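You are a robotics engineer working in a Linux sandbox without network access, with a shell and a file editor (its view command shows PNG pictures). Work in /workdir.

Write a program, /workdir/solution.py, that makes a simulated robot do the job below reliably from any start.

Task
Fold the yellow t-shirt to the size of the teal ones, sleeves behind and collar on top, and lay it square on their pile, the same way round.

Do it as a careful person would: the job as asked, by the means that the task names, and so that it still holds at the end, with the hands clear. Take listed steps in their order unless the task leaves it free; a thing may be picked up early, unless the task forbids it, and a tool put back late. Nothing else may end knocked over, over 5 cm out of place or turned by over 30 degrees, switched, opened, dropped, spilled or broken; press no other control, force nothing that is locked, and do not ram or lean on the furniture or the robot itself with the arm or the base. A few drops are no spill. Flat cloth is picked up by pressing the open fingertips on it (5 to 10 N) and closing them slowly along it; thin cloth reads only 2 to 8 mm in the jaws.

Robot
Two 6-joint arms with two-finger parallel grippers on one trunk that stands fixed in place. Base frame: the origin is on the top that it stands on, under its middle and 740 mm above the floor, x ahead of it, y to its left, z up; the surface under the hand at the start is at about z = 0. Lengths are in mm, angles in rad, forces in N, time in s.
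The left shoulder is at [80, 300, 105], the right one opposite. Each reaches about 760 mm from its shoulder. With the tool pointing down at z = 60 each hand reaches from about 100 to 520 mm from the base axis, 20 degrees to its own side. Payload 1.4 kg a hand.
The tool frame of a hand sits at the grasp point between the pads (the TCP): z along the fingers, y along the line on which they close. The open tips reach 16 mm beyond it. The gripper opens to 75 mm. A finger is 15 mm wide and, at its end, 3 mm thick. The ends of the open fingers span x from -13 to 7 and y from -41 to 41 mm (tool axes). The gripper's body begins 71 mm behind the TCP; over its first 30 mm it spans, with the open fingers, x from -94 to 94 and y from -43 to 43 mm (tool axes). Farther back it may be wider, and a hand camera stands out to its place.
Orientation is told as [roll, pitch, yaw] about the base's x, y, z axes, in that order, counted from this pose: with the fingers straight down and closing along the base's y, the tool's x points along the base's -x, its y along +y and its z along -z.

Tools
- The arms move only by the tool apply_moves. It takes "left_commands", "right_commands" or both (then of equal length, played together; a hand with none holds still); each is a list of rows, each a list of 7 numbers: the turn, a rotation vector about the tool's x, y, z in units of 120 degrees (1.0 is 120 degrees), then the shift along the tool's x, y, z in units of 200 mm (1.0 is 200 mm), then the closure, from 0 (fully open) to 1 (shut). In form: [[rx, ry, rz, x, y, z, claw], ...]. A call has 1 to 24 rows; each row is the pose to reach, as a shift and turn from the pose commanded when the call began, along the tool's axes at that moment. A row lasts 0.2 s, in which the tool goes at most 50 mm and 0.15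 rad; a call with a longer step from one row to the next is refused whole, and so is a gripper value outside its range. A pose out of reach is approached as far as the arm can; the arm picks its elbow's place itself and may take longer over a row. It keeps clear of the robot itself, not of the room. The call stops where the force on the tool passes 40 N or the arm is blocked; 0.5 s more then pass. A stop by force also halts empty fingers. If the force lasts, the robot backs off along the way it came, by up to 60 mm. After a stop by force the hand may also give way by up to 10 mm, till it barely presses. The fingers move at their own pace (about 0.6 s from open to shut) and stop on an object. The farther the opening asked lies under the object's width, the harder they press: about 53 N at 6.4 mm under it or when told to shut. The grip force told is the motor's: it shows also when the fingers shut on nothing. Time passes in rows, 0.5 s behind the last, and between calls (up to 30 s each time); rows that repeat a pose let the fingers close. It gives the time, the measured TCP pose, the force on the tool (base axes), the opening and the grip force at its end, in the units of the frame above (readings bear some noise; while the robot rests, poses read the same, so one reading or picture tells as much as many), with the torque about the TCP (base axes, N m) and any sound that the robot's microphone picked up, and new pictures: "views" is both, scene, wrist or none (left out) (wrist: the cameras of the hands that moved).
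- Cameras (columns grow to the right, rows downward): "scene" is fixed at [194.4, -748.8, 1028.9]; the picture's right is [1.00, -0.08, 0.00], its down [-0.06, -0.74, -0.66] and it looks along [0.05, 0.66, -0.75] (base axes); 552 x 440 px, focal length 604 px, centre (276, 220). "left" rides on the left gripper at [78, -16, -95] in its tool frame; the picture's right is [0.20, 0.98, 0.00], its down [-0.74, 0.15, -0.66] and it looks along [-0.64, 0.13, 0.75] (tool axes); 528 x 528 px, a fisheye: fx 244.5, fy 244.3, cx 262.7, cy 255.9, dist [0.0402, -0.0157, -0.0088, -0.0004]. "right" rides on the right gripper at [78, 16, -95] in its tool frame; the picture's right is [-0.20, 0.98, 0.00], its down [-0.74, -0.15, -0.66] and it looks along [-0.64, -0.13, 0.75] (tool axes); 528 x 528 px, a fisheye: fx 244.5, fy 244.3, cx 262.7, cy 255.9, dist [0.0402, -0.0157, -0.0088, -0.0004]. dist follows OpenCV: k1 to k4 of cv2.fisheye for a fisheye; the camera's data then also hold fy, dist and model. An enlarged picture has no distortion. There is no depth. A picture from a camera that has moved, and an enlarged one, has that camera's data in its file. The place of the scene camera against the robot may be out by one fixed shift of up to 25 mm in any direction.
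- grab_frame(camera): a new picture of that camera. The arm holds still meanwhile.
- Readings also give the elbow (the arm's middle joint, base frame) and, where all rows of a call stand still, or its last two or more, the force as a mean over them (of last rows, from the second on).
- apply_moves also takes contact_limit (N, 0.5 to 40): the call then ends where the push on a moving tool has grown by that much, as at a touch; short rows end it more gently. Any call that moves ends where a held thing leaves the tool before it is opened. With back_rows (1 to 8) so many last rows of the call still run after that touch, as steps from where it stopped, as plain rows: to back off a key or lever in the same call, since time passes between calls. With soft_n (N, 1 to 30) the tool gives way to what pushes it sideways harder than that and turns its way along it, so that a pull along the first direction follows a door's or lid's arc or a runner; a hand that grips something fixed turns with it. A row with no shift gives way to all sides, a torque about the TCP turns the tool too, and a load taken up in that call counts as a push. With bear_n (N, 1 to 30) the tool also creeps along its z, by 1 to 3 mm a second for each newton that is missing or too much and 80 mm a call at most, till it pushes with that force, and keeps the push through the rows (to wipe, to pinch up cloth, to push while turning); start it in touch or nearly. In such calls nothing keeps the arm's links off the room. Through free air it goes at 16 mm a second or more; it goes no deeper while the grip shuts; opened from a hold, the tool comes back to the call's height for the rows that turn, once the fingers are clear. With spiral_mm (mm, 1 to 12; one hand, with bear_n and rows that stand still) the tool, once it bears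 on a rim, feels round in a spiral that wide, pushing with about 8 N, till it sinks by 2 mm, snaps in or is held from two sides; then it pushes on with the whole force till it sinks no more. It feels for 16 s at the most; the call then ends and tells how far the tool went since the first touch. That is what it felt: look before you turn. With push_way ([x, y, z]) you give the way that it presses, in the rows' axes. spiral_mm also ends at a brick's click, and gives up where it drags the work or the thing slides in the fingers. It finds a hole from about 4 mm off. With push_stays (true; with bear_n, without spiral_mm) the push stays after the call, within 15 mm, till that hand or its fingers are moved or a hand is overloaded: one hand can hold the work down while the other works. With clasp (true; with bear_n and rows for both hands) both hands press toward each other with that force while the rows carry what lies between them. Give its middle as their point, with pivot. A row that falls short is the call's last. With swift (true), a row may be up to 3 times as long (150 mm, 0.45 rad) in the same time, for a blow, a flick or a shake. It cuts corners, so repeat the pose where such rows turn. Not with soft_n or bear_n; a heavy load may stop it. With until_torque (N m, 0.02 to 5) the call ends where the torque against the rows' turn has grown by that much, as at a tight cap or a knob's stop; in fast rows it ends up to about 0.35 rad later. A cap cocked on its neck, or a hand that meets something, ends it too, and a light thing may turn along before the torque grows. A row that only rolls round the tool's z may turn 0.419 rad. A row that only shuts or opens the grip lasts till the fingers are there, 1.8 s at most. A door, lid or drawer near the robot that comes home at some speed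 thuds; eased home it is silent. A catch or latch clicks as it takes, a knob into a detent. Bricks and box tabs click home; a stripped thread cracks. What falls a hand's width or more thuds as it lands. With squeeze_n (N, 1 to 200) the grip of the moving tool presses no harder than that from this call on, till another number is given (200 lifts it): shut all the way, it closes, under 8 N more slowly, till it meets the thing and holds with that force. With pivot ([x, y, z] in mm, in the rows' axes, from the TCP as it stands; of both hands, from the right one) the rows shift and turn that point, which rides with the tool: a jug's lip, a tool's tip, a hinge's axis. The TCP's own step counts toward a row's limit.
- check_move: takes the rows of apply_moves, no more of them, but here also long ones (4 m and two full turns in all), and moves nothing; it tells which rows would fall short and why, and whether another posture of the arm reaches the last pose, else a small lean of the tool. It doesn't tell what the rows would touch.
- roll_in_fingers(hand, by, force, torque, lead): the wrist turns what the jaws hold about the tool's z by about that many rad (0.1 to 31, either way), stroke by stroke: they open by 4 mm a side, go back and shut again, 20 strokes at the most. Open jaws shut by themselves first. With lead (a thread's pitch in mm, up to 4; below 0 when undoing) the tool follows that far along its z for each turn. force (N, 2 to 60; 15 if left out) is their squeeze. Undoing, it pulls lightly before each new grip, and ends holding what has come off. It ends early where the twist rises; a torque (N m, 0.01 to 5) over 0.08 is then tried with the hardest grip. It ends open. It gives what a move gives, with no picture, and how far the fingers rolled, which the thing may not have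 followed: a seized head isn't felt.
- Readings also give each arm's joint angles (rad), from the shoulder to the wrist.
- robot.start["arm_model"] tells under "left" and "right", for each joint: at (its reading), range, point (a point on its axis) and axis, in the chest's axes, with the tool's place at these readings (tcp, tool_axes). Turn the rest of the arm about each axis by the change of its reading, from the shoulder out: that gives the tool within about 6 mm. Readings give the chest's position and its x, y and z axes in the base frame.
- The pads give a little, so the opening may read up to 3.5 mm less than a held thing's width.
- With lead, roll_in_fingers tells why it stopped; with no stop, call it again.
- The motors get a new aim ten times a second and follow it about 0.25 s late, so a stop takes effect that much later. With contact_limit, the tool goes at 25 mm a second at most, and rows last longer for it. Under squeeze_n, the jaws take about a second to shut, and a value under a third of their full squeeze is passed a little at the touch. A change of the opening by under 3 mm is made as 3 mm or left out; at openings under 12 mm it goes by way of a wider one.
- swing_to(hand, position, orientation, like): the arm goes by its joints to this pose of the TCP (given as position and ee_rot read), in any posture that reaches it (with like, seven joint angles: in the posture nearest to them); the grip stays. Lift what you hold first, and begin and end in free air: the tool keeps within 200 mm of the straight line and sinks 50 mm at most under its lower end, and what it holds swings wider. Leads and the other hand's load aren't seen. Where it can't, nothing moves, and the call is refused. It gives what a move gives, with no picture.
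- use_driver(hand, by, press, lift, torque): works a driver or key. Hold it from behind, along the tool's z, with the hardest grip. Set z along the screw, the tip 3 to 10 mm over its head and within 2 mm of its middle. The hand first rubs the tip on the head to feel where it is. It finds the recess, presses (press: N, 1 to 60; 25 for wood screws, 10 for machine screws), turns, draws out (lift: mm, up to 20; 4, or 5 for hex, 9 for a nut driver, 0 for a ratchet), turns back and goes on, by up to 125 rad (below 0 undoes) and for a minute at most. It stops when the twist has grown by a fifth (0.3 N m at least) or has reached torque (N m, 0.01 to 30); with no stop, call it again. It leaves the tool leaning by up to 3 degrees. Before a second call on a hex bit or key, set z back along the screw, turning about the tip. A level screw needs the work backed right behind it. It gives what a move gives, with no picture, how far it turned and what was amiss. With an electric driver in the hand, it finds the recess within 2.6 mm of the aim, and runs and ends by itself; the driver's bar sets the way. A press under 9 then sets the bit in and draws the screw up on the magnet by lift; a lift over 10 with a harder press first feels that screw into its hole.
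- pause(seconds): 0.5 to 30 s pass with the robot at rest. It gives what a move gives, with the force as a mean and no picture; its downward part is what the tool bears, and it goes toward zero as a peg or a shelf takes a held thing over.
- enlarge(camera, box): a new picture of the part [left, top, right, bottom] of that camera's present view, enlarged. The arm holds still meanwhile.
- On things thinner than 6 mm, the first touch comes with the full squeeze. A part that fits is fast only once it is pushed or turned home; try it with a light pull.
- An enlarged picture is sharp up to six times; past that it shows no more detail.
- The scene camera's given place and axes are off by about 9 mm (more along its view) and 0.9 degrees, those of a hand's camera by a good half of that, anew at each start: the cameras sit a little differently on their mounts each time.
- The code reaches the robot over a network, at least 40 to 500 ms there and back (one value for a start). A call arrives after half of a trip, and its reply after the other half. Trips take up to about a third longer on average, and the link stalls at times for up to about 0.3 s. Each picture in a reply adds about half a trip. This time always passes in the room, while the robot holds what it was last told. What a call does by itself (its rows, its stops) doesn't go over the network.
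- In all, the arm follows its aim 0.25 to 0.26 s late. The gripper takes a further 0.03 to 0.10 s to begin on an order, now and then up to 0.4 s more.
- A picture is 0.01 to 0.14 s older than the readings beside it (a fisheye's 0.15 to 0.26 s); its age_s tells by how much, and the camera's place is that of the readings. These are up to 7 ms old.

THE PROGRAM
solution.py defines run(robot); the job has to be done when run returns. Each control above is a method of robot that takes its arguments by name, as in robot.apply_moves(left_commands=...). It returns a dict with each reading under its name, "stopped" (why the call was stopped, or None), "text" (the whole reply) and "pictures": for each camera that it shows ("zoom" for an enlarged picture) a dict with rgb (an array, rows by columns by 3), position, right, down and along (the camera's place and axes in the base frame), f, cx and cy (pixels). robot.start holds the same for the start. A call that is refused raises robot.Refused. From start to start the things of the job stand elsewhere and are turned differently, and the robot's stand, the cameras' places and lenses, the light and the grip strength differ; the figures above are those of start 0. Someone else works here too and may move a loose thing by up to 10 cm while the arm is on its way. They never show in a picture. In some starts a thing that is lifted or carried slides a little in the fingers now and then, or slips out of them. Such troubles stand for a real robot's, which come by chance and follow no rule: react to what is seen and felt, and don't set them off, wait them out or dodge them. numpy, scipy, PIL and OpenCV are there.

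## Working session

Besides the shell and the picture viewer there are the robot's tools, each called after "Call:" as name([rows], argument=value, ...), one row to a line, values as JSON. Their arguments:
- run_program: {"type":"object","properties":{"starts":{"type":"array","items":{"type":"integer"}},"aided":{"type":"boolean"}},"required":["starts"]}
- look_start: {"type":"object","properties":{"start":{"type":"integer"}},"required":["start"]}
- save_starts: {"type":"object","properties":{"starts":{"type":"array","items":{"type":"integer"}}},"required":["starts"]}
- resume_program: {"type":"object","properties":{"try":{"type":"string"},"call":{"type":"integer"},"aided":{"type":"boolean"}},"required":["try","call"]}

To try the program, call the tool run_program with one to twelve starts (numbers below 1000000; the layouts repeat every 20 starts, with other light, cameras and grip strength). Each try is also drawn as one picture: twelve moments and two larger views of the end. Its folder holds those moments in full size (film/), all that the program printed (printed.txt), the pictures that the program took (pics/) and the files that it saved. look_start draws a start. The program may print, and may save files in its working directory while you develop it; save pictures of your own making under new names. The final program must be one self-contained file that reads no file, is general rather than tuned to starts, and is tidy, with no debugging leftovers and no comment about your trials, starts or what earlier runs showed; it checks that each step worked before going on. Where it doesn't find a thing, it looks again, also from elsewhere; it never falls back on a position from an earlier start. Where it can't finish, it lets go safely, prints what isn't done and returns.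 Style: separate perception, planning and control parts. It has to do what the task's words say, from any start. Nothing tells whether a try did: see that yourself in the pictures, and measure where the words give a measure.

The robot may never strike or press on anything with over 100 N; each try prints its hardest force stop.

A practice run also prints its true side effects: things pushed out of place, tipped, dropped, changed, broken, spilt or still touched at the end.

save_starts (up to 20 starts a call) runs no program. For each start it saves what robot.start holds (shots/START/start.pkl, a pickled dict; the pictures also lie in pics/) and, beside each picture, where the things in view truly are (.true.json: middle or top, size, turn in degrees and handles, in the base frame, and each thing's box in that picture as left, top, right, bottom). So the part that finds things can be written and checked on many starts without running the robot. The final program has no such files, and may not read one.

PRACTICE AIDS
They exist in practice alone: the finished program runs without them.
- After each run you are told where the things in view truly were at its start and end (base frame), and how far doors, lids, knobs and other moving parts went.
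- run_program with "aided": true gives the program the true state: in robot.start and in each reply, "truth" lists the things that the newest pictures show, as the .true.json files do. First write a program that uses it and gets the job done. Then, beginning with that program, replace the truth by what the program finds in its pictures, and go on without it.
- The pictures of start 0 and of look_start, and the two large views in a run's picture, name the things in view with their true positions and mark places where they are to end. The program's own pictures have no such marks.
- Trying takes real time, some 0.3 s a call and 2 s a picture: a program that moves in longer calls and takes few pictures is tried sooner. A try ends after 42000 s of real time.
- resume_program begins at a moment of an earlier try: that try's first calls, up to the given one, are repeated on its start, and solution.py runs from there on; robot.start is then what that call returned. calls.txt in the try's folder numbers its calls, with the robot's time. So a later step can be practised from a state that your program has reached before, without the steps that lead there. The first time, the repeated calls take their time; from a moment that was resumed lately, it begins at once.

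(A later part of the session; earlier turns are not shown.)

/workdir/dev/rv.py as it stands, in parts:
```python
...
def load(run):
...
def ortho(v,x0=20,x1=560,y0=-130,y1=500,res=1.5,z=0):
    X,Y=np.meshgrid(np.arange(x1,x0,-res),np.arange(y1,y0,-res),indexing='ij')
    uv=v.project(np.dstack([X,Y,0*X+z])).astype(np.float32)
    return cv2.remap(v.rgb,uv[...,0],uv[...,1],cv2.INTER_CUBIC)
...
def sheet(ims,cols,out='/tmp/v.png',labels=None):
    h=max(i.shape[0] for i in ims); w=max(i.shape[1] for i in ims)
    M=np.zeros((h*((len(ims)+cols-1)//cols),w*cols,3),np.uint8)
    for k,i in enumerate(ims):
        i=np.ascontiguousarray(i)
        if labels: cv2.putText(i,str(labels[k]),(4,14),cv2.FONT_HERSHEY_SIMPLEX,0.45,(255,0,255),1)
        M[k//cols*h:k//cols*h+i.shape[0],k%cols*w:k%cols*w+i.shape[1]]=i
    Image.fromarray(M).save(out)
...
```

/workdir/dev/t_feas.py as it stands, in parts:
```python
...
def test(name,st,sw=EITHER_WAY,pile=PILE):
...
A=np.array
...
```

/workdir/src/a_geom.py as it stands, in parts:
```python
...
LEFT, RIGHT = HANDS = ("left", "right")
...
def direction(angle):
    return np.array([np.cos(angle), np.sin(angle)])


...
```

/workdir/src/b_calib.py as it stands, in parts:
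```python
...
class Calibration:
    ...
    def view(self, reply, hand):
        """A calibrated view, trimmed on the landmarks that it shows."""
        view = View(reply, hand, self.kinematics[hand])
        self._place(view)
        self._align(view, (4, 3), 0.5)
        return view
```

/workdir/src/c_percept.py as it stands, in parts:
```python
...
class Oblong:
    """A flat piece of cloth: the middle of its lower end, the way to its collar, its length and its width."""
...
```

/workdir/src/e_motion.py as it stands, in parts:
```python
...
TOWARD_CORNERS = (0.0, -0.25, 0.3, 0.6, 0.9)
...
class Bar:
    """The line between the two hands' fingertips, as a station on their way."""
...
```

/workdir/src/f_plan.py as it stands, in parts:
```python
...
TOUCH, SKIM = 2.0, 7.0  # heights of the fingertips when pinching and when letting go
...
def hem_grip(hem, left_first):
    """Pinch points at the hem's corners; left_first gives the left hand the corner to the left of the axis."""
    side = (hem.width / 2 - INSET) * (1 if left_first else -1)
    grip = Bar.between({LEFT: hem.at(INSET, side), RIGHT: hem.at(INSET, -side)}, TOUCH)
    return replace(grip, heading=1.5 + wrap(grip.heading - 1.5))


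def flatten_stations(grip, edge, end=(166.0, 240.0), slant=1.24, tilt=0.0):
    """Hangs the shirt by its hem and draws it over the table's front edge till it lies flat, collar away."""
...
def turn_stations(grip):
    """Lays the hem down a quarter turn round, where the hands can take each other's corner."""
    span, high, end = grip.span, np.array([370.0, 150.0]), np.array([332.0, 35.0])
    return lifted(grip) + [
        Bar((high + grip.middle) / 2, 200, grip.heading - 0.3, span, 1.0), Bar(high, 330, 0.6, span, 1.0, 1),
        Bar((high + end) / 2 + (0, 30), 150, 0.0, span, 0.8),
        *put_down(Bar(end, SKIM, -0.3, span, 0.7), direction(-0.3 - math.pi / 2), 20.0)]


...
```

```bash
cd /workdir; python3 - <<'E'
p='src/f_plan.py'; s=open(p).read()
s=s.replace("np.array([332.0, 35.0])","np.array([332.0, 25.0])").replace("150, 0.0, span, 0.8)","150, 0.1, span, 0.8)").replace("Bar(end, SKIM, -0.3, span, 0.7), direction(-0.3 - math.pi / 2), 20.0)","Bar(end, SKIM, -0.15, span, 0.7), direction(-0.15 - math.pi / 2), 20.0)")
open(p,'w').write(s)
E
cat > /tmp/t1.py <<'E'
import sys; sys.path.insert(0,'/workdir/dev')
from t_feas import *
for f,a in (((448,119),2.82),((431,186),2.94),((424,133),3.12),((462,178),3.06),((453,99),2.77)):
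  hem=Oblong(A(f,float),direction(a),0,312)
  test('turn',turn_stations(hem_grip(hem,False)),TOWARD_CORNERS)
  test('X',flatten_stations(hem_grip(hem,False),510),TOWARD_CORNERS)
for a in (-.05,-.15,-.25):
  hem=Oblong(A([330.,13]),direction(a+math.pi/2),0,312); test('X2',flatten_stations(hem_grip(hem,True),510),TOWARD_CORNERS)
E
python3 /tmp/t1.py; python3 dev/build.py solution.py a_geom.py b_calib.py c_percept.py e_motion.py f_plan.py g_control.py h_skills.py dev/logbot.py dev/e5.py; for n in 0 1 2 3 4 5 6 7 8 9 10 11; do python3 dev/fake.py $n f5.py | grep  'step\|Error\|calls' | cut -c1-40 | tr '\n' ' '; echo; done
```

```text
turn cost 1.42 gap 40 t 0.2 | l swerve 0.00>0.00 lean [-0.08 -0.24] max 0.9 end [ 0.06 -0.41] trunk 296 pile 72 err 0 | r swerve -0.60>-0.50 lean [0.2  0.15] max 0.7 end [ 0.3  -0.04] trunk 75 pile 25 err 0
X cost 1.17 gap 49 t 0.3 | l swerve -0.00>-0.00 lean [ 0. -0.] max 1.2 end [0. 0.] trunk 63 pile 251 err 0 | r swerve -0.60>-0.60 lean [0.04 0.03] max 1.4 end [-0. -0.] trunk 22 pile 33 err 0
turn cost 1.46 gap 40 t 0.2 | l swerve -0.00>-0.00 lean [-0.08 -0.39] max 0.9 end [ 0.06 -0.41] trunk 294 pile 72 err 0 | r swerve -0.60>-0.50 lean [0.18 0.17] max 0.7 end [ 0.3  -0.04] trunk 75 pile 52 err 0
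X cost 1.23 gap 49 t 0.3 | l swerve -0.00>0.00 lean [0. 0.] max 1.2 end [0. 0.] trunk 63 pile 316 err 0 | r swerve -0.60>-0.60 lean [0.14 0.14] max 1.4 end [-0. -0.] trunk 22 pile 64 err 0
turn cost 1.69 gap 33 t 0.2 | l swerve 0.30>0.30 lean [ 0.08 -0.29] max 0.8 end [ 0.08 -0.25] trunk 244 pile 68 err 0 | r swerve -0.60>-0.50 lean [0.15 0.2 ] max 0.7 end [ 0.3  -0.04] trunk 75 pile 29 err 0
X cost 1.18 gap 49 t 0.3 | l swerve 0.00>0.00 lean [ 0. -0.] max 1.2 end [0. 0.] trunk 63 pile 264 err 0 | r swerve -0.60>-0.60 lean [0.06 0.08] max 1.4 end [-0. -0.] trunk 22 pile 38 err 0
turn cost 1.63 gap 39 t 0.2 | l swerve -0.00>-0.00 lean [-0.04 -0.5 ] max 0.9 end [ 0.06 -0.41] trunk 296 pile 72 err 0 | r swerve -0.60>-0.50 lean [0.19 0.23] max 0.7 end [ 0.3  -0.04] trunk 75 pile 38 err 0
X cost 1.30 gap 49 t 0.3 | l swerve -0.00>0.00 lean [ 0. -0.] max 1.2 end [0. 0.] trunk 63 pile 308 err 0 | r swerve -0.60>-0.60 lean [0.19 0.23] max 1.4 end [-0. -0.] trunk 22 pile 38 err 0
turn cost 1.87 gap 35 t 0.2 | l swerve 0.30>0.30 lean [-0.04 -0.55] max 0.8 end [ 0.02 -0.39] trunk 319 pile 79 err 0 | r swerve -0.60>-0.58 lean [-0.  0.] max 0.7 end [ 0. -0.] trunk 85 pile 25 err 0
X cost 1.27 gap 49 t 0.3 | l swerve 0.00>0.00 lean [-0.  0.] max 1.2 end [0. 0.] trunk 63 pile 231 err 0 | r swerve -0.60>-0.60 lean [-0.  0.] max 1.4 end [-0. -0.] trunk 22 pile 25 err 0
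X2 cost 3.18 gap 34 t 0.4 | l swerve 0.60>0.60 lean [0.21 0.13] max 1.3 end [-0.1  -0.28] trunk 43 pile 69 err 0 | r swerve -0.30>-0.30 lean [ 0.33 -0.12] max 1.4 end [-0. -0.] trunk 15 pile 63 err 0
X2 cost 2.75 gap 35 t 0.3 | l swerve 0.60>0.60 lean [ 0. -0.] max 1.2 end [0. 0.] trunk 59 pile 87 err 0 | r swerve -0.30>-0.30 lean [ 0.14 -0.07] max 1.4 end [-0. -0.] trunk 15 pile 53 err 0
X2 cost 2.57 gap 32 t 0.3 | l swerve 0.30>0.51 lean [-0.  0.] max 1.2 end [-0.  0.] trunk 58 pile 90 err 0 | r swerve -0.30>-0.30 lean [ 0.13 -0.08] max 1.4 end [-0. -0.] trunk 15 pile 45 err 0
sim 44 calls, real 3    # step spread cost 0.9 gap 43 l [355.    # step flatten cost 1.9 gap 62 l [467    # step side cost 0.4 gap 104 l [120.     # step half cost 4.7 gap 22 l [264. 2    # step stack cost 1.2 gap 42 l [246.  
sim 50 calls, real 3    # step spread cost 0.9 gap 43 l [355.    # step turn cost 1.4 gap 37 l [467. 3    # step flatten cost 9.0 gap 48 l [185    # step side cost 0.4 gap 47 l [120. 1    # step half cost 4.7 gap 22 l [264. 2    # step stack cost 1.2 gap 38 l [246.  
sim 44 calls, real 3    # step spread cost 0.9 gap 43 l [355.    # step flatten cost 1.9 gap 62 l [467    # step side cost 0.4 gap 46 l [120. 1    # step half cost 4.8 gap 22 l [264. 2    # step stack cost 1.3 gap 34 l [246.  
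sim 50 calls, real 3    # step spread cost 0.9 gap 43 l [355.    # step turn cost 1.4 gap 41 l [467. 3    # step flatten cost 9.2 gap 48 l [185    # step side cost 0.4 gap 90 l [120. 1    # step half cost 4.7 gap 22 l [264. 2    # step stack cost 1.3 gap 35 l [226.  
sim 51 calls, real 3    # step spread cost 0.9 gap 43 l [355.    # step turn cost 1.4 gap 41 l [467. 3    # step flatten cost 7.4 gap 25 l [185    # step side cost 0.4 gap 90 l [120. 1    # step half cost 4.7 gap 22 l [264. 2    # step stack cost 1.2 gap 41 l [241.  
sim 44 calls, real 3    # step spread cost 0.9 gap 43 l [355.    # step flatten cost 2.2 gap 41 l [467    # step side cost 0.4 gap 46 l [120. 1    # step half cost 4.6 gap 22 l [264. 2    # step stack cost 1.3 gap 35 l [235.  
sim 44 calls, real 3    # step spread cost 0.9 gap 43 l [355.    # step flatten cost 1.9 gap 62 l [467    # step side cost 0.4 gap 104 l [120.     # step half cost 4.7 gap 22 l [264. 2    # step stack cost 1.2 gap 42 l [235.  
sim 45 calls, real 3    # step spread cost 0.9 gap 43 l [355.    # step flatten cost 2.1 gap 41 l [467    # step side cost 0.4 gap 46 l [120. 1    # step half cost 4.7 gap 22 l [264. 2    # step stack cost 1.5 gap 33 l [251.  
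sim 44 calls, real 3    # step spread cost 0.9 gap 43 l [355.    # step flatten cost 1.9 gap 62 l [467    # step side cost 0.4 gap 46 l [120. 1    # step half cost 4.7 gap 22 l [264. 2    # step stack cost 1.3 gap 35 l [232.  
sim 44 calls, real 3    # step spread cost 0.9 gap 43 l [355.    # step flatten cost 2.2 gap 41 l [467    # step side cost 0.4 gap 46 l [120. 1    # step half cost 4.7 gap 22 l [264. 2    # step stack cost 1.6 gap 34 l [241.  
sim 44 calls, real 3    # step spread cost 0.9 gap 43 l [355.    # step flatten cost 1.9 gap 62 l [467    # step side cost 0.4 gap 73 l [120. 1    # step half cost 4.7 gap 22 l [264. 2    # step stack cost 1.5 gap 32 l [241.  
sim 44 calls, real 2    # step spread cost 0.9 gap 43 l [355.    # step flatten cost 2.2 gap 41 l [467    # step side cost 0.4 gap 104 l [120.     # step half cost 4.7 gap 22 l [264. 2    # step stack cost 1.1 gap 41 l [237.  
```

Call:
run_program(starts=[0,1,2,3,4,5,6,7,8,9,10,11], aided=true)

```text
start 0: the program ran to its end; ended at 125 s after 31 calls; force stops 0; side effects: none; picture: runs/008_start0/film.png
truly, at the start (base frame, mm): yellow t-shirt middle [279.0, 207.0, 32.0], its own corners (two of the hem, then the upper outer ends) [[275.0, 286.0, 1.0], [283.0, 214.0, 1.0], [181.0, 158.0, 1.0], [356.0, 262.0, 1.0]], the middle of its top edge [257.0, 123.0, 5.0], 20% lying open; folded teal t-shirt middle [308.0, -191.0, 40.0], turned 91.0 degrees; folded teal t-shirt middle [298.0, -195.0, 19.0], turned 89.0 degrees; white board middle [303.0, -195.0, 5.0], turned 90.0 degrees
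truly, at the end (base frame, mm): yellow t-shirt middle [321.0, 188.0, 10.0], its own corners (two of the hem, then the upper outer ends) [[427.0, 367.0, 2.0], [278.0, 370.0, 14.0], [344.0, 91.0, 12.0], [228.0, 124.0, 8.0]], the middle of its top edge [266.0, 6.0, 2.0], 42% lying open
", line 1240, in experiment
    step("half", half_fold_stations(strip, 218), (3,))
    ~~~~^^^^^^^^^^^^^^^^^^^^^^^^^^^^^^^^^^^^^^^^^^^^^^
  File "solution.py", line 1205, in step
    course = Course(K, stations, pile, swerves)
  File "solution.py", line 768, in __init__
    raise OutOfReach("the hands cannot take the cloth that way")
<run_path>.OutOfReach: the hands cannot take the cloth that way

sim 31 calls, real 3547

start 1: the program ran to its end; ended at 132 s after 37 calls; force stops 0; side effects: none; picture: runs/008_start1/film.png
truly, at the start (base frame, mm): yellow t-shirt middle [261.0, 213.0, 32.0], its own corners (two of the hem, then the upper outer ends) [[265.0, 134.0, 1.0], [257.0, 206.0, 1.0], [359.0, 262.0, 1.0], [184.0, 158.0, 1.0]], the middle of its top edge [283.0, 297.0, 5.0], 20% lying open; folded teal t-shirt middle [346.0, -173.0, 40.0], turned 95.0 degrees; folded teal t-shirt middle [334.0, -181.0, 19.0], turned 93.0 degrees; white board middle [341.0, -178.0, 5.0], turned 94.0 degrees
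truly, at the end (base frame, mm): yellow t-shirt middle [307.0, 181.0, 11.0], its own corners (two of the hem, then the upper outer ends) [[321.0, 377.0, 2.0], [395.0, 387.0, 5.0], [309.0, 81.0, 13.0], [234.0, 126.0, 6.0]], the middle of its top edge [249.0, -10.0, 12.0], 46% lying open
", line 1240, in experiment
    step("half", half_fold_stations(strip, 218), (3,))
    ~~~~^^^^^^^^^^^^^^^^^^^^^^^^^^^^^^^^^^^^^^^^^^^^^^
  File "solution.py", line 1205, in step
    course = Course(K, stations, pile, swerves)
  File "solution.py", line 768, in __init__
    raise OutOfReach("the hands cannot take the cloth that way")
<run_path>.OutOfReach: the hands cannot take the cloth that way

sim 37 calls, real 3963

start 2: the program ran to its end; ended at 108 s after 31 calls; force stops 0; side effects: none; picture: runs/008_start2/film.png
truly, at the start (base frame, mm): yellow t-shirt middle [279.0, 207.0, 32.0], its own corners (two of the hem, then the upper outer ends) [[275.0, 286.0, 1.0], [283.0, 214.0, 1.0], [181.0, 158.0, 1.0], [356.0, 262.0, 1.0]], the middle of its top edge [257.0, 123.0, 5.0], 20% lying open; folded teal t-shirt middle [336.0, -184.0, 40.0], turned 87.0 degrees; folded teal t-shirt middle [326.0, -184.0, 19.0], turned 85.0 degrees; white board middle [331.0, -188.0, 5.0], turned 86.0 degrees
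truly, at the end (base frame, mm): yellow t-shirt middle [327.0, 189.0, 10.0], its own corners (two of the hem, then the upper outer ends) [[462.0, 332.0, 2.0], [266.0, 382.0, 10.0], [343.0, 90.0, 12.0], [230.0, 129.0, 1.0]], the middle of its top edge [278.0, 1.0, 2.0], 43% lying open
", line 1240, in experiment
    step("half", half_fold_stations(strip, 218), (3,))
    ~~~~^^^^^^^^^^^^^^^^^^^^^^^^^^^^^^^^^^^^^^^^^^^^^^
  File "solution.py", line 1205, in step
    course = Course(K, stations, pile, swerves)
  File "solution.py", line 768, in __init__
    raise OutOfReach("the hands cannot take the cloth that way")
<run_path>.OutOfReach: the hands cannot take the cloth that way

sim 31 calls, real 3064

start 3: the program ran to its end; ended at 141 s after 37 calls; force stops 0; side effects: none; picture: runs/008_start3/film.png
truly, at the start (base frame, mm): yellow t-shirt middle [261.0, 213.0, 32.0], its own corners (two of the hem, then the upper outer ends) [[265.0, 134.0, 1.0], [257.0, 206.0, 1.0], [359.0, 262.0, 1.0], [184.0, 158.0, 1.0]], the middle of its top edge [283.0, 297.0, 5.0], 20% lying open; folded teal t-shirt middle [308.0, -176.0, 40.0], turned 92.0 degrees; folded teal t-shirt middle [298.0, -181.0, 19.0], turned 90.0 degrees; white board middle [303.0, -181.0, 5.0], turned 91.0 degrees
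truly, at the end (base frame, mm): yellow t-shirt middle [313.0, 200.0, 14.0], its own corners (two of the hem, then the upper outer ends) [[340.0, 406.0, 2.0], [367.0, 380.0, 6.0], [219.0, 71.0, 2.0], [368.0, 209.0, 1.0]], the middle of its top edge [238.0, 58.0, 2.0], 41% lying open
", line 1240, in experiment
    step("half", half_fold_stations(strip, 218), (3,))
    ~~~~^^^^^^^^^^^^^^^^^^^^^^^^^^^^^^^^^^^^^^^^^^^^^^
  File "solution.py", line 1205, in step
    course = Course(K, stations, pile, swerves)
  File "solution.py", line 768, in __init__
    raise OutOfReach("the hands cannot take the cloth that way")
<run_path>.OutOfReach: the hands cannot take the cloth that way

sim 37 calls, real 3793

start 4: the program ran to its end; ended at 126 s after 36 calls; force stops 0; side effects: none; picture: runs/008_start4/film.png
truly, at the start (base frame, mm): yellow t-shirt middle [261.0, 213.0, 32.0], its own corners (two of the hem, then the upper outer ends) [[265.0, 134.0, 1.0], [257.0, 206.0, 1.0], [359.0, 262.0, 1.0], [184.0, 158.0, 1.0]], the middle of its top edge [283.0, 297.0, 5.0], 20% lying open; folded teal t-shirt middle [335.0, -178.0, 40.0], turned 83.0 degrees; folded teal t-shirt middle [325.0, -174.0, 19.0], turned 81.0 degrees; white board middle [329.0, -182.0, 5.0], turned 82.0 degrees
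truly, at the end (base frame, mm): yellow t-shirt middle [304.0, 199.0, 13.0], its own corners (two of the hem, then the upper outer ends) [[325.0, 396.0, 2.0], [352.0, 388.0, 4.0], [251.0, 73.0, 13.0], [321.0, 171.0, 8.0]], the middle of its top edge [294.0, 23.0, 2.0], 40% lying open
", line 1240, in experiment
    step("half", half_fold_stations(strip, 218), (3,))
    ~~~~^^^^^^^^^^^^^^^^^^^^^^^^^^^^^^^^^^^^^^^^^^^^^^
  File "solution.py", line 1205, in step
    course = Course(K, stations, pile, swerves)
  File "solution.py", line 768, in __init__
    raise OutOfReach("the hands cannot take the cloth that way")
<run_path>.OutOfReach: the hands cannot take the cloth that way

sim 36 calls, real 3521

start 5: the program ran to its end; ended at 122 s after 31 calls; force stops 0; side effects: none; picture: runs/008_start5/film.png
truly, at the start (base frame, mm): yellow t-shirt middle [279.0, 207.0, 32.0], its own corners (two of the hem, then the upper outer ends) [[275.0, 286.0, 1.0], [283.0, 214.0, 1.0], [181.0, 158.0, 1.0], [356.0, 262.0, 1.0]], the middle of its top edge [257.0, 123.0, 5.0], 20% lying open; folded teal t-shirt middle [334.0, -180.0, 40.0], turned 103.0 degrees; folded teal t-shirt middle [324.0, -192.0, 19.0], turned 101.0 degrees; white board middle [330.0, -185.0, 5.0], turned 102.0 degrees
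truly, at the end (base frame, mm): yellow t-shirt middle [332.0, 184.0, 10.0], its own corners (two of the hem, then the upper outer ends) [[447.0, 353.0, 2.0], [331.0, 379.0, 2.0], [343.0, 75.0, 11.0], [256.0, 115.0, 1.0]], the middle of its top edge [275.0, 0.0, 2.0], 42% lying open
", line 1240, in experiment
    step("half", half_fold_stations(strip, 218), (3,))
    ~~~~^^^^^^^^^^^^^^^^^^^^^^^^^^^^^^^^^^^^^^^^^^^^^^
  File "solution.py", line 1205, in step
    course = Course(K, stations, pile, swerves)
  File "solution.py", line 768, in __init__
    raise OutOfReach("the hands cannot take the cloth that way")
<run_path>.OutOfReach: the hands cannot take the cloth that way

sim 31 calls, real 3403

start 6: the program ran to its end; ended at 126 s after 41 calls; force stops 0; side effects: none; picture: runs/008_start6/film.png
truly, at the start (base frame, mm): yellow t-shirt middle [279.0, 207.0, 32.0], its own corners (two of the hem, then the upper outer ends) [[275.0, 286.0, 1.0], [283.0, 214.0, 1.0], [181.0, 158.0, 1.0], [356.0, 262.0, 1.0]], the middle of its top edge [257.0, 123.0, 5.0], 20% lying open; folded teal t-shirt middle [310.0, -184.0, 40.0], turned 89.0 degrees; folded teal t-shirt middle [300.0, -186.0, 19.0], turned 87.0 degrees; white board middle [305.0, -189.0, 5.0], turned 88.0 degrees
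truly, at the end (base frame, mm): yellow t-shirt middle [322.0, 168.0, 10.0], its own corners (two of the hem, then the upper outer ends) [[425.0, 359.0, 2.0], [342.0, 387.0, 2.0], [330.0, 57.0, 14.0], [235.0, 119.0, 12.0]], the middle of its top edge [261.0, -12.0, 2.0], 45% lying open
   ~~~~^^^^^^^^^^^^^^^^^^^^^^^^^^^^^^^^^^^^^^^^^^^^^^^^^^^^^^^^^^^^^^^^^^^^^^^^^^^^^^^^^^^^^^^^^^^^^^^^^^^^^^^^^^^^^^^^^^^^^^^^^^^^^^^^^^
  File "solution.py", line 1205, in step
    course = Course(K, stations, pile, swerves)
  File "solution.py", line 768, in __init__
    raise OutOfReach("the hands cannot take the cloth that way")
<run_path>.OutOfReach: the hands cannot take the cloth that way

sim 41 calls, real 3151

start 7: the program ran to its end; ended at 154 s after 44 calls; force stops 0; side effects: none; picture: runs/008_start7/film.png
truly, at the start (base frame, mm): yellow t-shirt middle [279.0, 207.0, 32.0], its own corners (two of the hem, then the upper outer ends) [[275.0, 286.0, 1.0], [283.0, 214.0, 1.0], [181.0, 158.0, 1.0], [356.0, 262.0, 1.0]], the middle of its top edge [257.0, 123.0, 5.0], 20% lying open; folded teal t-shirt middle [318.0, -194.0, 40.0], turned 86.0 degrees; folded teal t-shirt middle [308.0, -193.0, 19.0], turned 83.0 degrees; white board middle [312.0, -198.0, 5.0], turned 85.0 degrees
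truly, at the end (base frame, mm): yellow t-shirt middle [372.0, -171.0, 57.0], its own corners (two of the hem, then the upper outer ends) [[469.0, -98.0, 3.0], [341.0, -104.0, 50.0], [307.0, -158.0, 67.0], [360.0, -275.0, 52.0]], the middle of its top edge [321.0, -214.0, 52.0], 27% lying open
sim 44 calls, real 4285

start 8: the program ran to its end; ended at 111 s after 31 calls; force stops 0; side effects: none; picture: runs/008_start8/film.png
truly, at the start (base frame, mm): yellow t-shirt middle [279.0, 207.0, 32.0], its own corners (two of the hem, then the upper outer ends) [[275.0, 286.0, 1.0], [283.0, 214.0, 1.0], [181.0, 158.0, 1.0], [356.0, 262.0, 1.0]], the middle of its top edge [257.0, 123.0, 5.0], 20% lying open; folded teal t-shirt middle [313.0, -188.0, 40.0], turned 86.0 degrees; folded teal t-shirt middle [303.0, -187.0, 19.0], turned 84.0 degrees; white board middle [308.0, -192.0, 5.0], turned 85.0 degrees
truly, at the end (base frame, mm): yellow t-shirt middle [325.0, 193.0, 12.0], its own corners (two of the hem, then the upper outer ends) [[428.0, 300.0, 3.0], [332.0, 383.0, 1.0], [339.0, 89.0, 11.0], [238.0, 128.0, 2.0]], the middle of its top edge [285.0, 6.0, 2.0], 39% lying open
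", line 1240, in experiment
    step("half", half_fold_stations(strip, 218), (3,))
    ~~~~^^^^^^^^^^^^^^^^^^^^^^^^^^^^^^^^^^^^^^^^^^^^^^
  File "solution.py", line 1205, in step
    course = Course(K, stations, pile, swerves)
  File "solution.py", line 768, in __init__
    raise OutOfReach("the hands cannot take the cloth that way")
<run_path>.OutOfReach: the hands cannot take the cloth that way

sim 31 calls, real 3207

start 9: the program ran to its end; ended at 101 s after 31 calls; force stops 0; side effects: none; picture: runs/008_start9/film.png
truly, at the start (base frame, mm): yellow t-shirt middle [279.0, 207.0, 32.0], its own corners (two of the hem, then the upper outer ends) [[275.0, 286.0, 1.0], [283.0, 214.0, 1.0], [181.0, 158.0, 1.0], [356.0, 262.0, 1.0]], the middle of its top edge [257.0, 123.0, 5.0], 20% lying open; folded teal t-shirt middle [319.0, -181.0, 40.0], turned 83.0 degrees; folded teal t-shirt middle [309.0, -177.0, 19.0], turned 80.0 degrees; white board middle [314.0, -185.0, 5.0], turned 82.0 degrees
truly, at the end (base frame, mm): yellow t-shirt middle [328.0, 187.0, 10.0], its own corners (two of the hem, then the upper outer ends) [[432.0, 377.0, 2.0], [320.0, 374.0, 2.0], [348.0, 84.0, 15.0], [231.0, 126.0, 1.0]], the middle of its top edge [278.0, 1.0, 2.0], 41% lying open
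", line 1240, in experiment
    step("half", half_fold_stations(strip, 218), (3,))
    ~~~~^^^^^^^^^^^^^^^^^^^^^^^^^^^^^^^^^^^^^^^^^^^^^^
  File "solution.py", line 1205, in step
    course = Course(K, stations, pile, swerves)
  File "solution.py", line 768, in __init__
    raise OutOfReach("the hands cannot take the cloth that way")
<run_path>.OutOfReach: the hands cannot take the cloth that way

sim 31 calls, real 3176

start 10: the program ran to its end; ended at 101 s after 31 calls; force stops 0; side effects: none; picture: runs/008_start10/film.png
truly, at the start (base frame, mm): yellow t-shirt middle [279.0, 207.0, 32.0], its own corners (two of the hem, then the upper outer ends) [[275.0, 286.0, 1.0], [283.0, 214.0, 1.0], [181.0, 158.0, 1.0], [356.0, 262.0, 1.0]], the middle of its top edge [257.0, 123.0, 5.0], 20% lying open; folded teal t-shirt middle [301.0, -189.0, 40.0], turned 77.0 degrees; folded teal t-shirt middle [291.0, -188.0, 19.0], turned 74.0 degrees; white board middle [295.0, -192.0, 5.0], turned 75.0 degrees
truly, at the end (base frame, mm): yellow t-shirt middle [325.0, 186.0, 10.0], its own corners (two of the hem, then the upper outer ends) [[434.0, 370.0, 2.0], [295.0, 369.0, 12.0], [342.0, 80.0, 16.0], [233.0, 118.0, 1.0]], the middle of its top edge [271.0, 3.0, 2.0], 42% lying open
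", line 1240, in experiment
    step("half", half_fold_stations(strip, 218), (3,))
    ~~~~^^^^^^^^^^^^^^^^^^^^^^^^^^^^^^^^^^^^^^^^^^^^^^
  File "solution.py", line 1205, in step
    course = Course(K, stations, pile, swerves)
  File "solution.py", line 768, in __init__
    raise OutOfReach("the hands cannot take the cloth that way")
<run_path>.OutOfReach: the hands cannot take the cloth that way

sim 31 calls, real 3094

start 11: the program ran to its end; ended at 157 s after 45 calls; force stops 0; side effects: none; picture: runs/008_start11/film.png
truly, at the start (base frame, mm): yellow t-shirt middle [279.0, 207.0, 32.0], its own corners (two of the hem, then the upper outer ends) [[275.0, 286.0, 1.0], [283.0, 214.0, 1.0], [181.0, 158.0, 1.0], [356.0, 262.0, 1.0]], the middle of its top edge [257.0, 123.0, 5.0], 20% lying open; folded teal t-shirt middle [289.0, -180.0, 40.0], turned 79.0 degrees; folded teal t-shirt middle [279.0, -178.0, 19.0], turned 76.0 degrees; white board middle [283.0, -183.0, 5.0], turned 77.0 degrees
truly, at the end (base frame, mm): yellow t-shirt middle [339.0, -166.0, 58.0], its own corners (two of the hem, then the upper outer ends) [[418.0, -89.0, 12.0], [272.0, -65.0, 9.0], [335.0, -171.0, 60.0], [227.0, -271.0, 51.0]], the middle of its top edge [261.0, -175.0, 52.0], 29% lying open
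sim 45 calls, real 4192
```

```bash
cd /workdir; cat > dev/t_st.py <<'E'
# sheet of overviews: python3 t_st.py run stage starts...
from rv import *
import re
def stages(run):
    out={};cur='heap'
    for l in open(f'/workdir/runs/{run}/log.txt'):
        m=re.match(r'\s+# step (\w+)',l)
        if m: cur=m.group(1)
        m=re.match(r'\s+# overview (\d+)',l)
        if m: out[cur]=int(m.group(1))
    return out
if __name__=='__main__':
    run,stage=sys.argv[1:3]; ims=[];L=[]
    for n in sys.argv[3:]:
        r=f'{run}_start{n}'; R,K,C=load(r); st=stages(r)
        for s in stage.split(','):
            if s in st:
                k=st[s]; ims.append(ortho(C.view(R[k],RIGHT),x0=80,x1=560,y0=-90,y1=500,res=1.5)); L.append(f'{n} {s} {k}')
    sheet(ims,4,labels=L)
E
cd dev; python3 t_st.py 008 flatten 0 2 5 6 7 8 9 10 11 1 3 4; cp /tmp/v.png /tmp/v1.png; python3 t_st.py 008 side 0 2 5 6 7 8 9 10 11 1 3 4; grep -v 'shirt {' ../runs/008_start7/log.txt | cut -c1-250 | sed -n '11,200p'
```

```text
11 swing_to rows 0 t=27.4 real 3/128 | l [263.0, 438.6, 332.6] F[0.6, 0.8, 1.1] w0.0 g41.2 | r [292.3, 72.1, 468.8] F[-0.1, 0.7, -0.4] w0.0 g37.6   
12 swing_to rows 0 t=28.2 real 3/132 | l [263.0, 438.6, 332.6] F[0.8, 0.7, 1.8] w0.0 g41.4 | r [293.7, 71.4, 473.7] F[-3.1, -1.9, -5.4] w0.0 g37.9   
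   # agree 1.0 [510.27  -0.  ]
13 apply_moves rows 9 t=32.5 real 17/151 | l [360.7, 265.0, 515.4] F[0.2, 0.6, 2.0] w0.0 g41.8 | r [353.1, -213.8, 515.2] F[0.1, 2.3, -5.3] w0.0 g38.3   
   # pile Oblong(foot=array([ 422.11, -201.38]), axis=array([-1.  ,  0.07]), length=np.float64(212.00489998078493), width=np.float64(169.40937354241214), top=51.0)
14 apply_moves rows 6 t=34.5 real 10/161 | l [360.8, 265.0, 515.9] F[-0.6, 0.8, -1.8] w0.0 g41.4 | r [292.4, 68.5, 472.7] F[-1.4, -1.0, -2.1] w0.0 g37.5   
   # overview 14 area 27239 print 0
   # step spread cost 0.8 gap 32 l [363. 268.] (np.float64(0.8367177648318316), array([ 0., -0.])) r [183. 160.] (np.float64(0.23671776483183174), array([0.19, 0.05]))
15 apply_moves rows 9 t=37.8 real 14/176 | l [358.8, 268.8, 65.2] F[-0.3, 0.0, 0.7] w36.2 g0.1 | r [184.5, 156.2, 68.0] F[3.1, 7.6, 2.2] w35.8 g0.1   
   # hover l tip [363.4 267.7  49.3] err [0.  0.  2.3] w 36.2 r tip [185.5 161.   50. ] err [2.8 0.5 2.8] w 35.8
16 apply_moves rows 12 t=41.0 real 274/449 | l [352.4, 271.4, 18.0] F[1.0, 0.5, 8.0] w2.9 g16.8 | r [183.6, 149.9, 24.9] F[-1.9, -5.4, 6.0] w3.5 g12.9   
   # pinched l tip [358.2 270.8   1.9] err [-5.2  3.1 -0.1] w 2.9 r tip [185.2 154.4   6.3] err [ 2.4 -6.1  4.1] w 3.5
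17 apply_moves rows 21 t=45.8 real 288/737 | l [479.6, 393.3, 364.1] F[-1.7, -2.8, -2.8] w2.6 g15.0 | r [446.1, -70.4, 361.5] F[-3.4, 0.0, -3.6] w3.5 g11.7   
18 apply_moves rows 21 t=50.6 real 264/1002 | l [195.3, 418.7, 27.8] F[2.5, 0.1, 0.3] w2.6 g14.9 | r [148.1, -30.0, 32.1] F[1.6, 2.5, 0.0] w3.5 g11.3   
   # spread station 9 l tip [202.5 422.4  11.8] err [ 0.4 -1.  -0.2] w 2.6 r tip [150.1 -22.   11.2] err [ 2.1  1.2 -0.8] w 3.5
19 apply_moves rows 17 t=54.8 real 106/1108 | l [360.4, 268.2, 516.0] F[-0.3, -0.7, -3.4] w0.0 g38.5 | r [293.1, 71.8, 473.4] F[-0.6, 1.7, 1.8] w0.0 g42.5   
   # overview 19 area 102643 print 0
   # hems [Oblong(foot=array([460.88, 150.82]), axis=array([-0.99,  0.14]), length=0.0, width=np.float64(313.5685255303046), top=0.0)]
   # step flatten cost 2.2 gap 41 l [470. 296.] (np.float64(1.1772086833899973), array([-0.06, -0.14])) r [428.   9.] (np.float64(0.5272086833899974), array([0.17, 0.1 ]))
20 apply_moves rows 10 t=58.2 real 14/1122 | l [463.5, 297.3, 57.9] F[-0.7, -0.1, -0.3] w36.5 g0.0 | r [428.0, 6.3, 62.9] F[-2.5, -1.6, 0.1] w35.8 g0.1   
   # hover l tip [468.3 296.2  44.9] err [-1.6  0.3 -2.2] w 36.5 r tip [429.9   9.7  49.6] err [1.6 0.4 2.5] w 35.8
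21 apply_moves rows 12 t=61.3 real 137/1259 | l [459.1, 299.5, 15.7] F[0.0, 1.9, 7.8] w3.2 g41.9 | r [425.3, 11.9, 19.3] F[3.0, 2.6, 8.3] w3.2 g41.2   
   # pinched l tip [464.6 298.6   2.4] err [-5.3  2.7  0.3] w 3.2 r tip [426.9  15.    6.1] err [-1.4  5.7  4. ] w 3.2
22 apply_moves rows 20 t=66.0 real 193/1452 | l [552.0, 290.1, 437.7] F[-3.2, -1.7, -3.7] w2.9 g41.2 | r [529.1, -15.6, 436.3] F[2.3, 3.6, 3.7] w3.2 g41.7   
   # flatten station 4 l tip [552.3 284.4 441.2] err [-3.3 -2.9  1.1] w 2.9 r tip [532.7  -4.6 440.8] err [-2.   2.9  0.6] w 3.2
23 apply_moves rows 22 t=71.2 real 297/1749 | l [206.0, 378.4, 26.3] F[2.2, 1.8, -0.3] w2.9 g41.5 | r [116.4, 96.2, 29.7] F[0.4, -3.5, -0.4] w2.9 g41.7   
   # flatten station 8 l tip [215.  373.6   7.8] err [ 1.8 -3.4  0.8] w 2.9 r tip [119.7 103.8   9.2] err [0.7 0.5 2.1] w 2.9
24 apply_moves rows 18 t=75.6 real 143/1892 | l [365.3, 263.9, 514.9] F[-0.5, 0.3, -1.9] w0.0 g42.3 | r [297.0, 69.4, 475.5] F[0.3, -0.2, 1.2] w0.0 g42.6   
   # overview 24 area 132244 print 543
   # Oblong(foot=array([145.63, 237.26]), axis=array([ 0.94, -0.35]), length=np.float64(412.9662126566726), width=np.float64(320.51541313909644), top=0.0)
   # step side cost 0.4 gap 50 l [125. 148.] (np.float64(-0.05954498861555273), array([0., 0.])) r [472.  18.] (np.float64(2.7820476649742414), array([ 0.19, -0.07]))
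25 apply_moves rows 16 t=80.0 real 17/1911 | l [125.7, 151.7, 67.5] F[1.3, -0.3, 0.4] w35.8 g0.0 | r [472.3, 16.9, 54.7] F[2.8, 2.6, 1.2] w36.2 g0.1   
   # hover l tip [124.  146.9  49.2] err [-1.  -1.5  2.2] w 35.8 r tip [473.   20.1  44.8] err [ 1.1  2.1 -2.4] w 36.2
26 apply_moves rows 13 t=83.4 real 180/2091 | l [126.3, 150.0, 21.0] F[0.9, -0.6, 6.5] w2.2 g34.9 | r [471.7, 18.6, 16.9] F[0.6, 1.4, 7.8] w2.6 g48.2   
   # pinched l tip [124.9 146.7   2.6] err [-0.1 -1.7  0.6] w 2.2 r tip [472.9  21.4   6.9] err [1.  3.4 4.8] w 2.6
27 apply_moves rows 14 t=87.0 real 186/2277 | l [248.3, 310.4, 301.2] F[0.8, 2.0, 3.2] w2.2 g35.1 | r [425.0, -35.5, 294.4] F[8.6, 7.7, 9.4] w2.2 g46.5   
28 apply_moves rows 13 t=90.3 real 171/2448 | l [287.0, 406.1, 330.8] F[1.3, -0.8, 1.7] w2.2 g34.5 | r [172.9, 37.9, 332.1] F[-0.2, -2.0, -3.8] w2.2 g46.4   
   # side station 5 l tip [291.5 409.3 316.6] err [-0.4 -1.2 -2.3] w 2.2 r tip [170.8  55.  320.2] err [1.2 0.6 1.2] w 2.2
29 apply_moves rows 12 t=93.4 real 171/2618 | l [488.9, 342.8, 191.0] F[-0.8, -0.2, -0.8] w2.2 g34.5 | r [361.2, -17.3, 188.4] F[-2.2, -2.9, -3.5] w2.2 g46.3   
   # side station 6 l tip [485.8 343.5 176.5] err [-0.8 -0.2  1.4] w 2.2 r tip [362.6  -9.8 175.6] err [-1.8  2.7  0.5] w 2.2
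30 apply_moves rows 12 t=96.6 real 209/2827 | l [331.5, 395.8, 25.0] F[1.3, 0.3, 0.2] w2.2 g34.4 | r [206.2, 38.4, 31.4] F[0.2, -0.2, -0.1] w1.9 g46.1   
   # side station 8 l tip [333.4 392.   11.3] err [ 1.9 -1.7  1.4] w 2.2 r tip [212.2  44.9  13.7] err [0.9 1.3 3.6] w 1.9
31 apply_moves rows 24 t=102.5 real 157/2984 | l [361.8, 266.2, 517.1] F[-0.7, 0.5, 1.2] w0.0 g41.9 | r [297.4, 74.1, 467.4] F[-1.5, 0.1, -2.8] w0.0 g41.9   
   # overview 31 area 62270 print 608
   # Oblong(foot=array([412.85, 383.58]), axis=array([-0.34, -0.94]), length=np.float64(418.482924300053), width=np.float64(154.19383987408085), top=0.0)
   # step half cost 10.0 gap 10 l [283. 218.] (np.float64(-0.3518222181630386), array([ 0.56, -0.21])) r [405. 173.] (np.float64(0.24817778183696043), array([0.69, 0.19]))
32 apply_moves rows 24 t=108.5 real 26/3011 | l [283.4, 221.8, 66.1] F[-0.1, -2.2, 1.7] w35.8 g0.0 | r [395.1, 169.9, 58.3] F[0.4, 2.2, 1.1] w35.8 g0.1   
   # hover l tip [284.3 218.1  53.5] err [1.9 0.2 5.6] w 35.8 r tip [401.1 173.1  51.5] err [-3.8  0.2  3.4] w 35.8
33 apply_moves rows 14 t=112.0 real 195/3206 | l [284.0, 219.6, 19.1] F[-0.2, 0.0, 8.0] w2.9 g38.2 | r [399.1, 174.5, 20.0] F[0.4, 1.8, 9.5] w2.9 g46.7   
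   # pinched l tip [285.3 216.5   6.8] err [ 2.8 -1.4  3.9] w 2.9 r tip [405.5 177.5  12. ] err [0.7 4.5 8.9] w 2.9
34 apply_moves rows 23 t=117.3 real 204/3410 | l [185.0, 65.5, 249.0] F[2.7, -0.2, -2.3] w2.9 g37.5 | r [269.3, -40.3, 242.2] F[0.7, 2.8, 1.8] w2.9 g45.0   
   # half station 3 l tip [181.8  55.8 231.3] err [ 4.3 -6.8  3.4] w 2.9 r tip [267.7 -28.2 227.5] err [-4.6  4.3 -0.5] w 2.9
35 apply_moves rows 14 t=121.1 real 142/3551 | l [371.6, 254.5, 27.2] F[0.0, -1.1, 0.3] w2.9 g37.3 | r [458.9, 153.1, 28.9] F[-16.3, -12.3, -0.8] w2.9 g45.8   
   # half station 5 l tip [372.1 247.1  15.8] err [ 2.3 -4.8  3.8] w 2.9 r tip [456.7 163.5  21.1] err [-5.3  3.6  9. ] w 2.9
36 apply_moves rows 19 t=126.7 real 135/3687 | l [361.4, 264.7, 518.1] F[0.5, 0.3, 2.1] w0.0 g42.6 | r [298.5, 72.2, 470.6] F[1.8, 0.0, 0.9] w0.0 g42.4   
   # overview 36 area 44613 print 413
   # Oblong(foot=array([453.47, 218.08]), axis=array([-0.72, -0.7 ]), length=np.float64(220.40730158306968), width=np.float64(236.91803944203755), top=0.0)
37 apply_moves rows 6 t=128.9 real 12/3699 | l [361.3, 264.8, 517.2] F[0.1, -0.6, 1.5] w0.0 g42.2 | r [352.2, -213.9, 519.8] F[-0.5, 0.4, -1.9] w0.0 g43.1   
   # pile Oblong(foot=array([ 422.65, -201.4 ]), axis=array([-1.  ,  0.07]), length=np.float64(212.59299839336063), width=np.float64(169.16429249247005), top=51.0)
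   # step stack cost 0.8 gap 81 l [272. 185.] (np.float64(-0.7977106127581206), array([ 0.21, -0.21])) r [416.  37.] (np.float64(-1.0977106127581195), array([-0.14,  0.27]))
38 apply_moves rows 13 t=132.8 real 15/3715 | l [277.3, 188.3, 65.5] F[0.9, -0.4, 1.2] w60.5 g0.1 | r [419.3, 29.1, 65.4] F[-13.3, -7.8, -3.2] w60.5 g0.2   
   # hover l tip [274.5 184.2  49.9] err [ 2.8 -1.3  0.9] w 60.5 r tip [417.2  37.   51.9] err [ 0.4 -0.6  2.7] w 60.5
39 apply_moves rows 13 t=136.3 real 72/3787 | l [281.9, 191.8, 22.4] F[1.2, 1.0, 9.3] w8.3 g55.5 | r [427.0, 29.9, 19.0] F[7.7, 2.1, 7.8] w4.5 g54.6   
   # pinched l tip [279.6 189.1   6.3] err [7.9 3.6 2.4] w 8.3 r tip [424.   37.3   5.3] err [ 7.2 -0.3  1.2] w 4.5
40 apply_moves rows 8 t=138.5 real 90/3876 | l [322.6, 242.1, 156.2] F[-4.5, 0.3, -5.0] w8.0 g54.9 | r [469.1, 72.7, 156.9] F[-12.4, -6.6, -3.4] w4.2 g55.1   
   # stack station 2 l tip [320.9 237.  141.2] err [ 0.5  1.2 -1.6] w 8.0 r tip [464.8  83.1 146.5] err [-3.  -1.7  3.5] w 4.2
41 apply_moves rows 17 t=142.7 real 160/4036 | l [464.3, -90.6, 209.2] F[-1.4, 1.3, -2.4] w8.0 g53.8 | r [443.8, -309.8, 212.7] F[-0.6, 2.1, -1.7] w4.2 g54.9   
   # stack station 4 l tip [458.6 -97.1 197. ] err [-1.1  1.1 -1.9] w 8.0 r tip [ 444.5 -304.8  199.2] err [-0.8  3.8  0.4] w 4.2
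42 apply_moves rows 13 t=146.1 real 149/4185 | l [310.3, -91.0, 84.5] F[-0.3, -0.2, 0.2] w7.7 g53.8 | r [292.3, -301.4, 73.6] F[2.0, -0.3, 0.5] w4.2 g55.0   
   # stack station 7 l tip [313.1 -91.7  64.1] err [ 2.1 -1.6  1. ] w 7.7 r tip [ 295.1 -295.5   62.7] err [-1.7  0.9 -0.1] w 4.2
43 apply_moves rows 24 t=152.0 real 95/4280 | l [361.9, 262.1, 517.4] F[-0.3, -1.4, -2.1] w0.0 g42.6 | r [349.6, -214.2, 518.8] F[-0.9, -1.5, -2.3] w0.0 g42.5   
44 pause rows 0 t=153.8 real 5/4285 | l [361.9, 262.1, 517.5] F[0.3, -1.4, -2.4] w0.0 g42.0 | r [349.6, -214.1, 518.9] F[-0.9, -0.1, -3.4] w0.0 g42.9   
```

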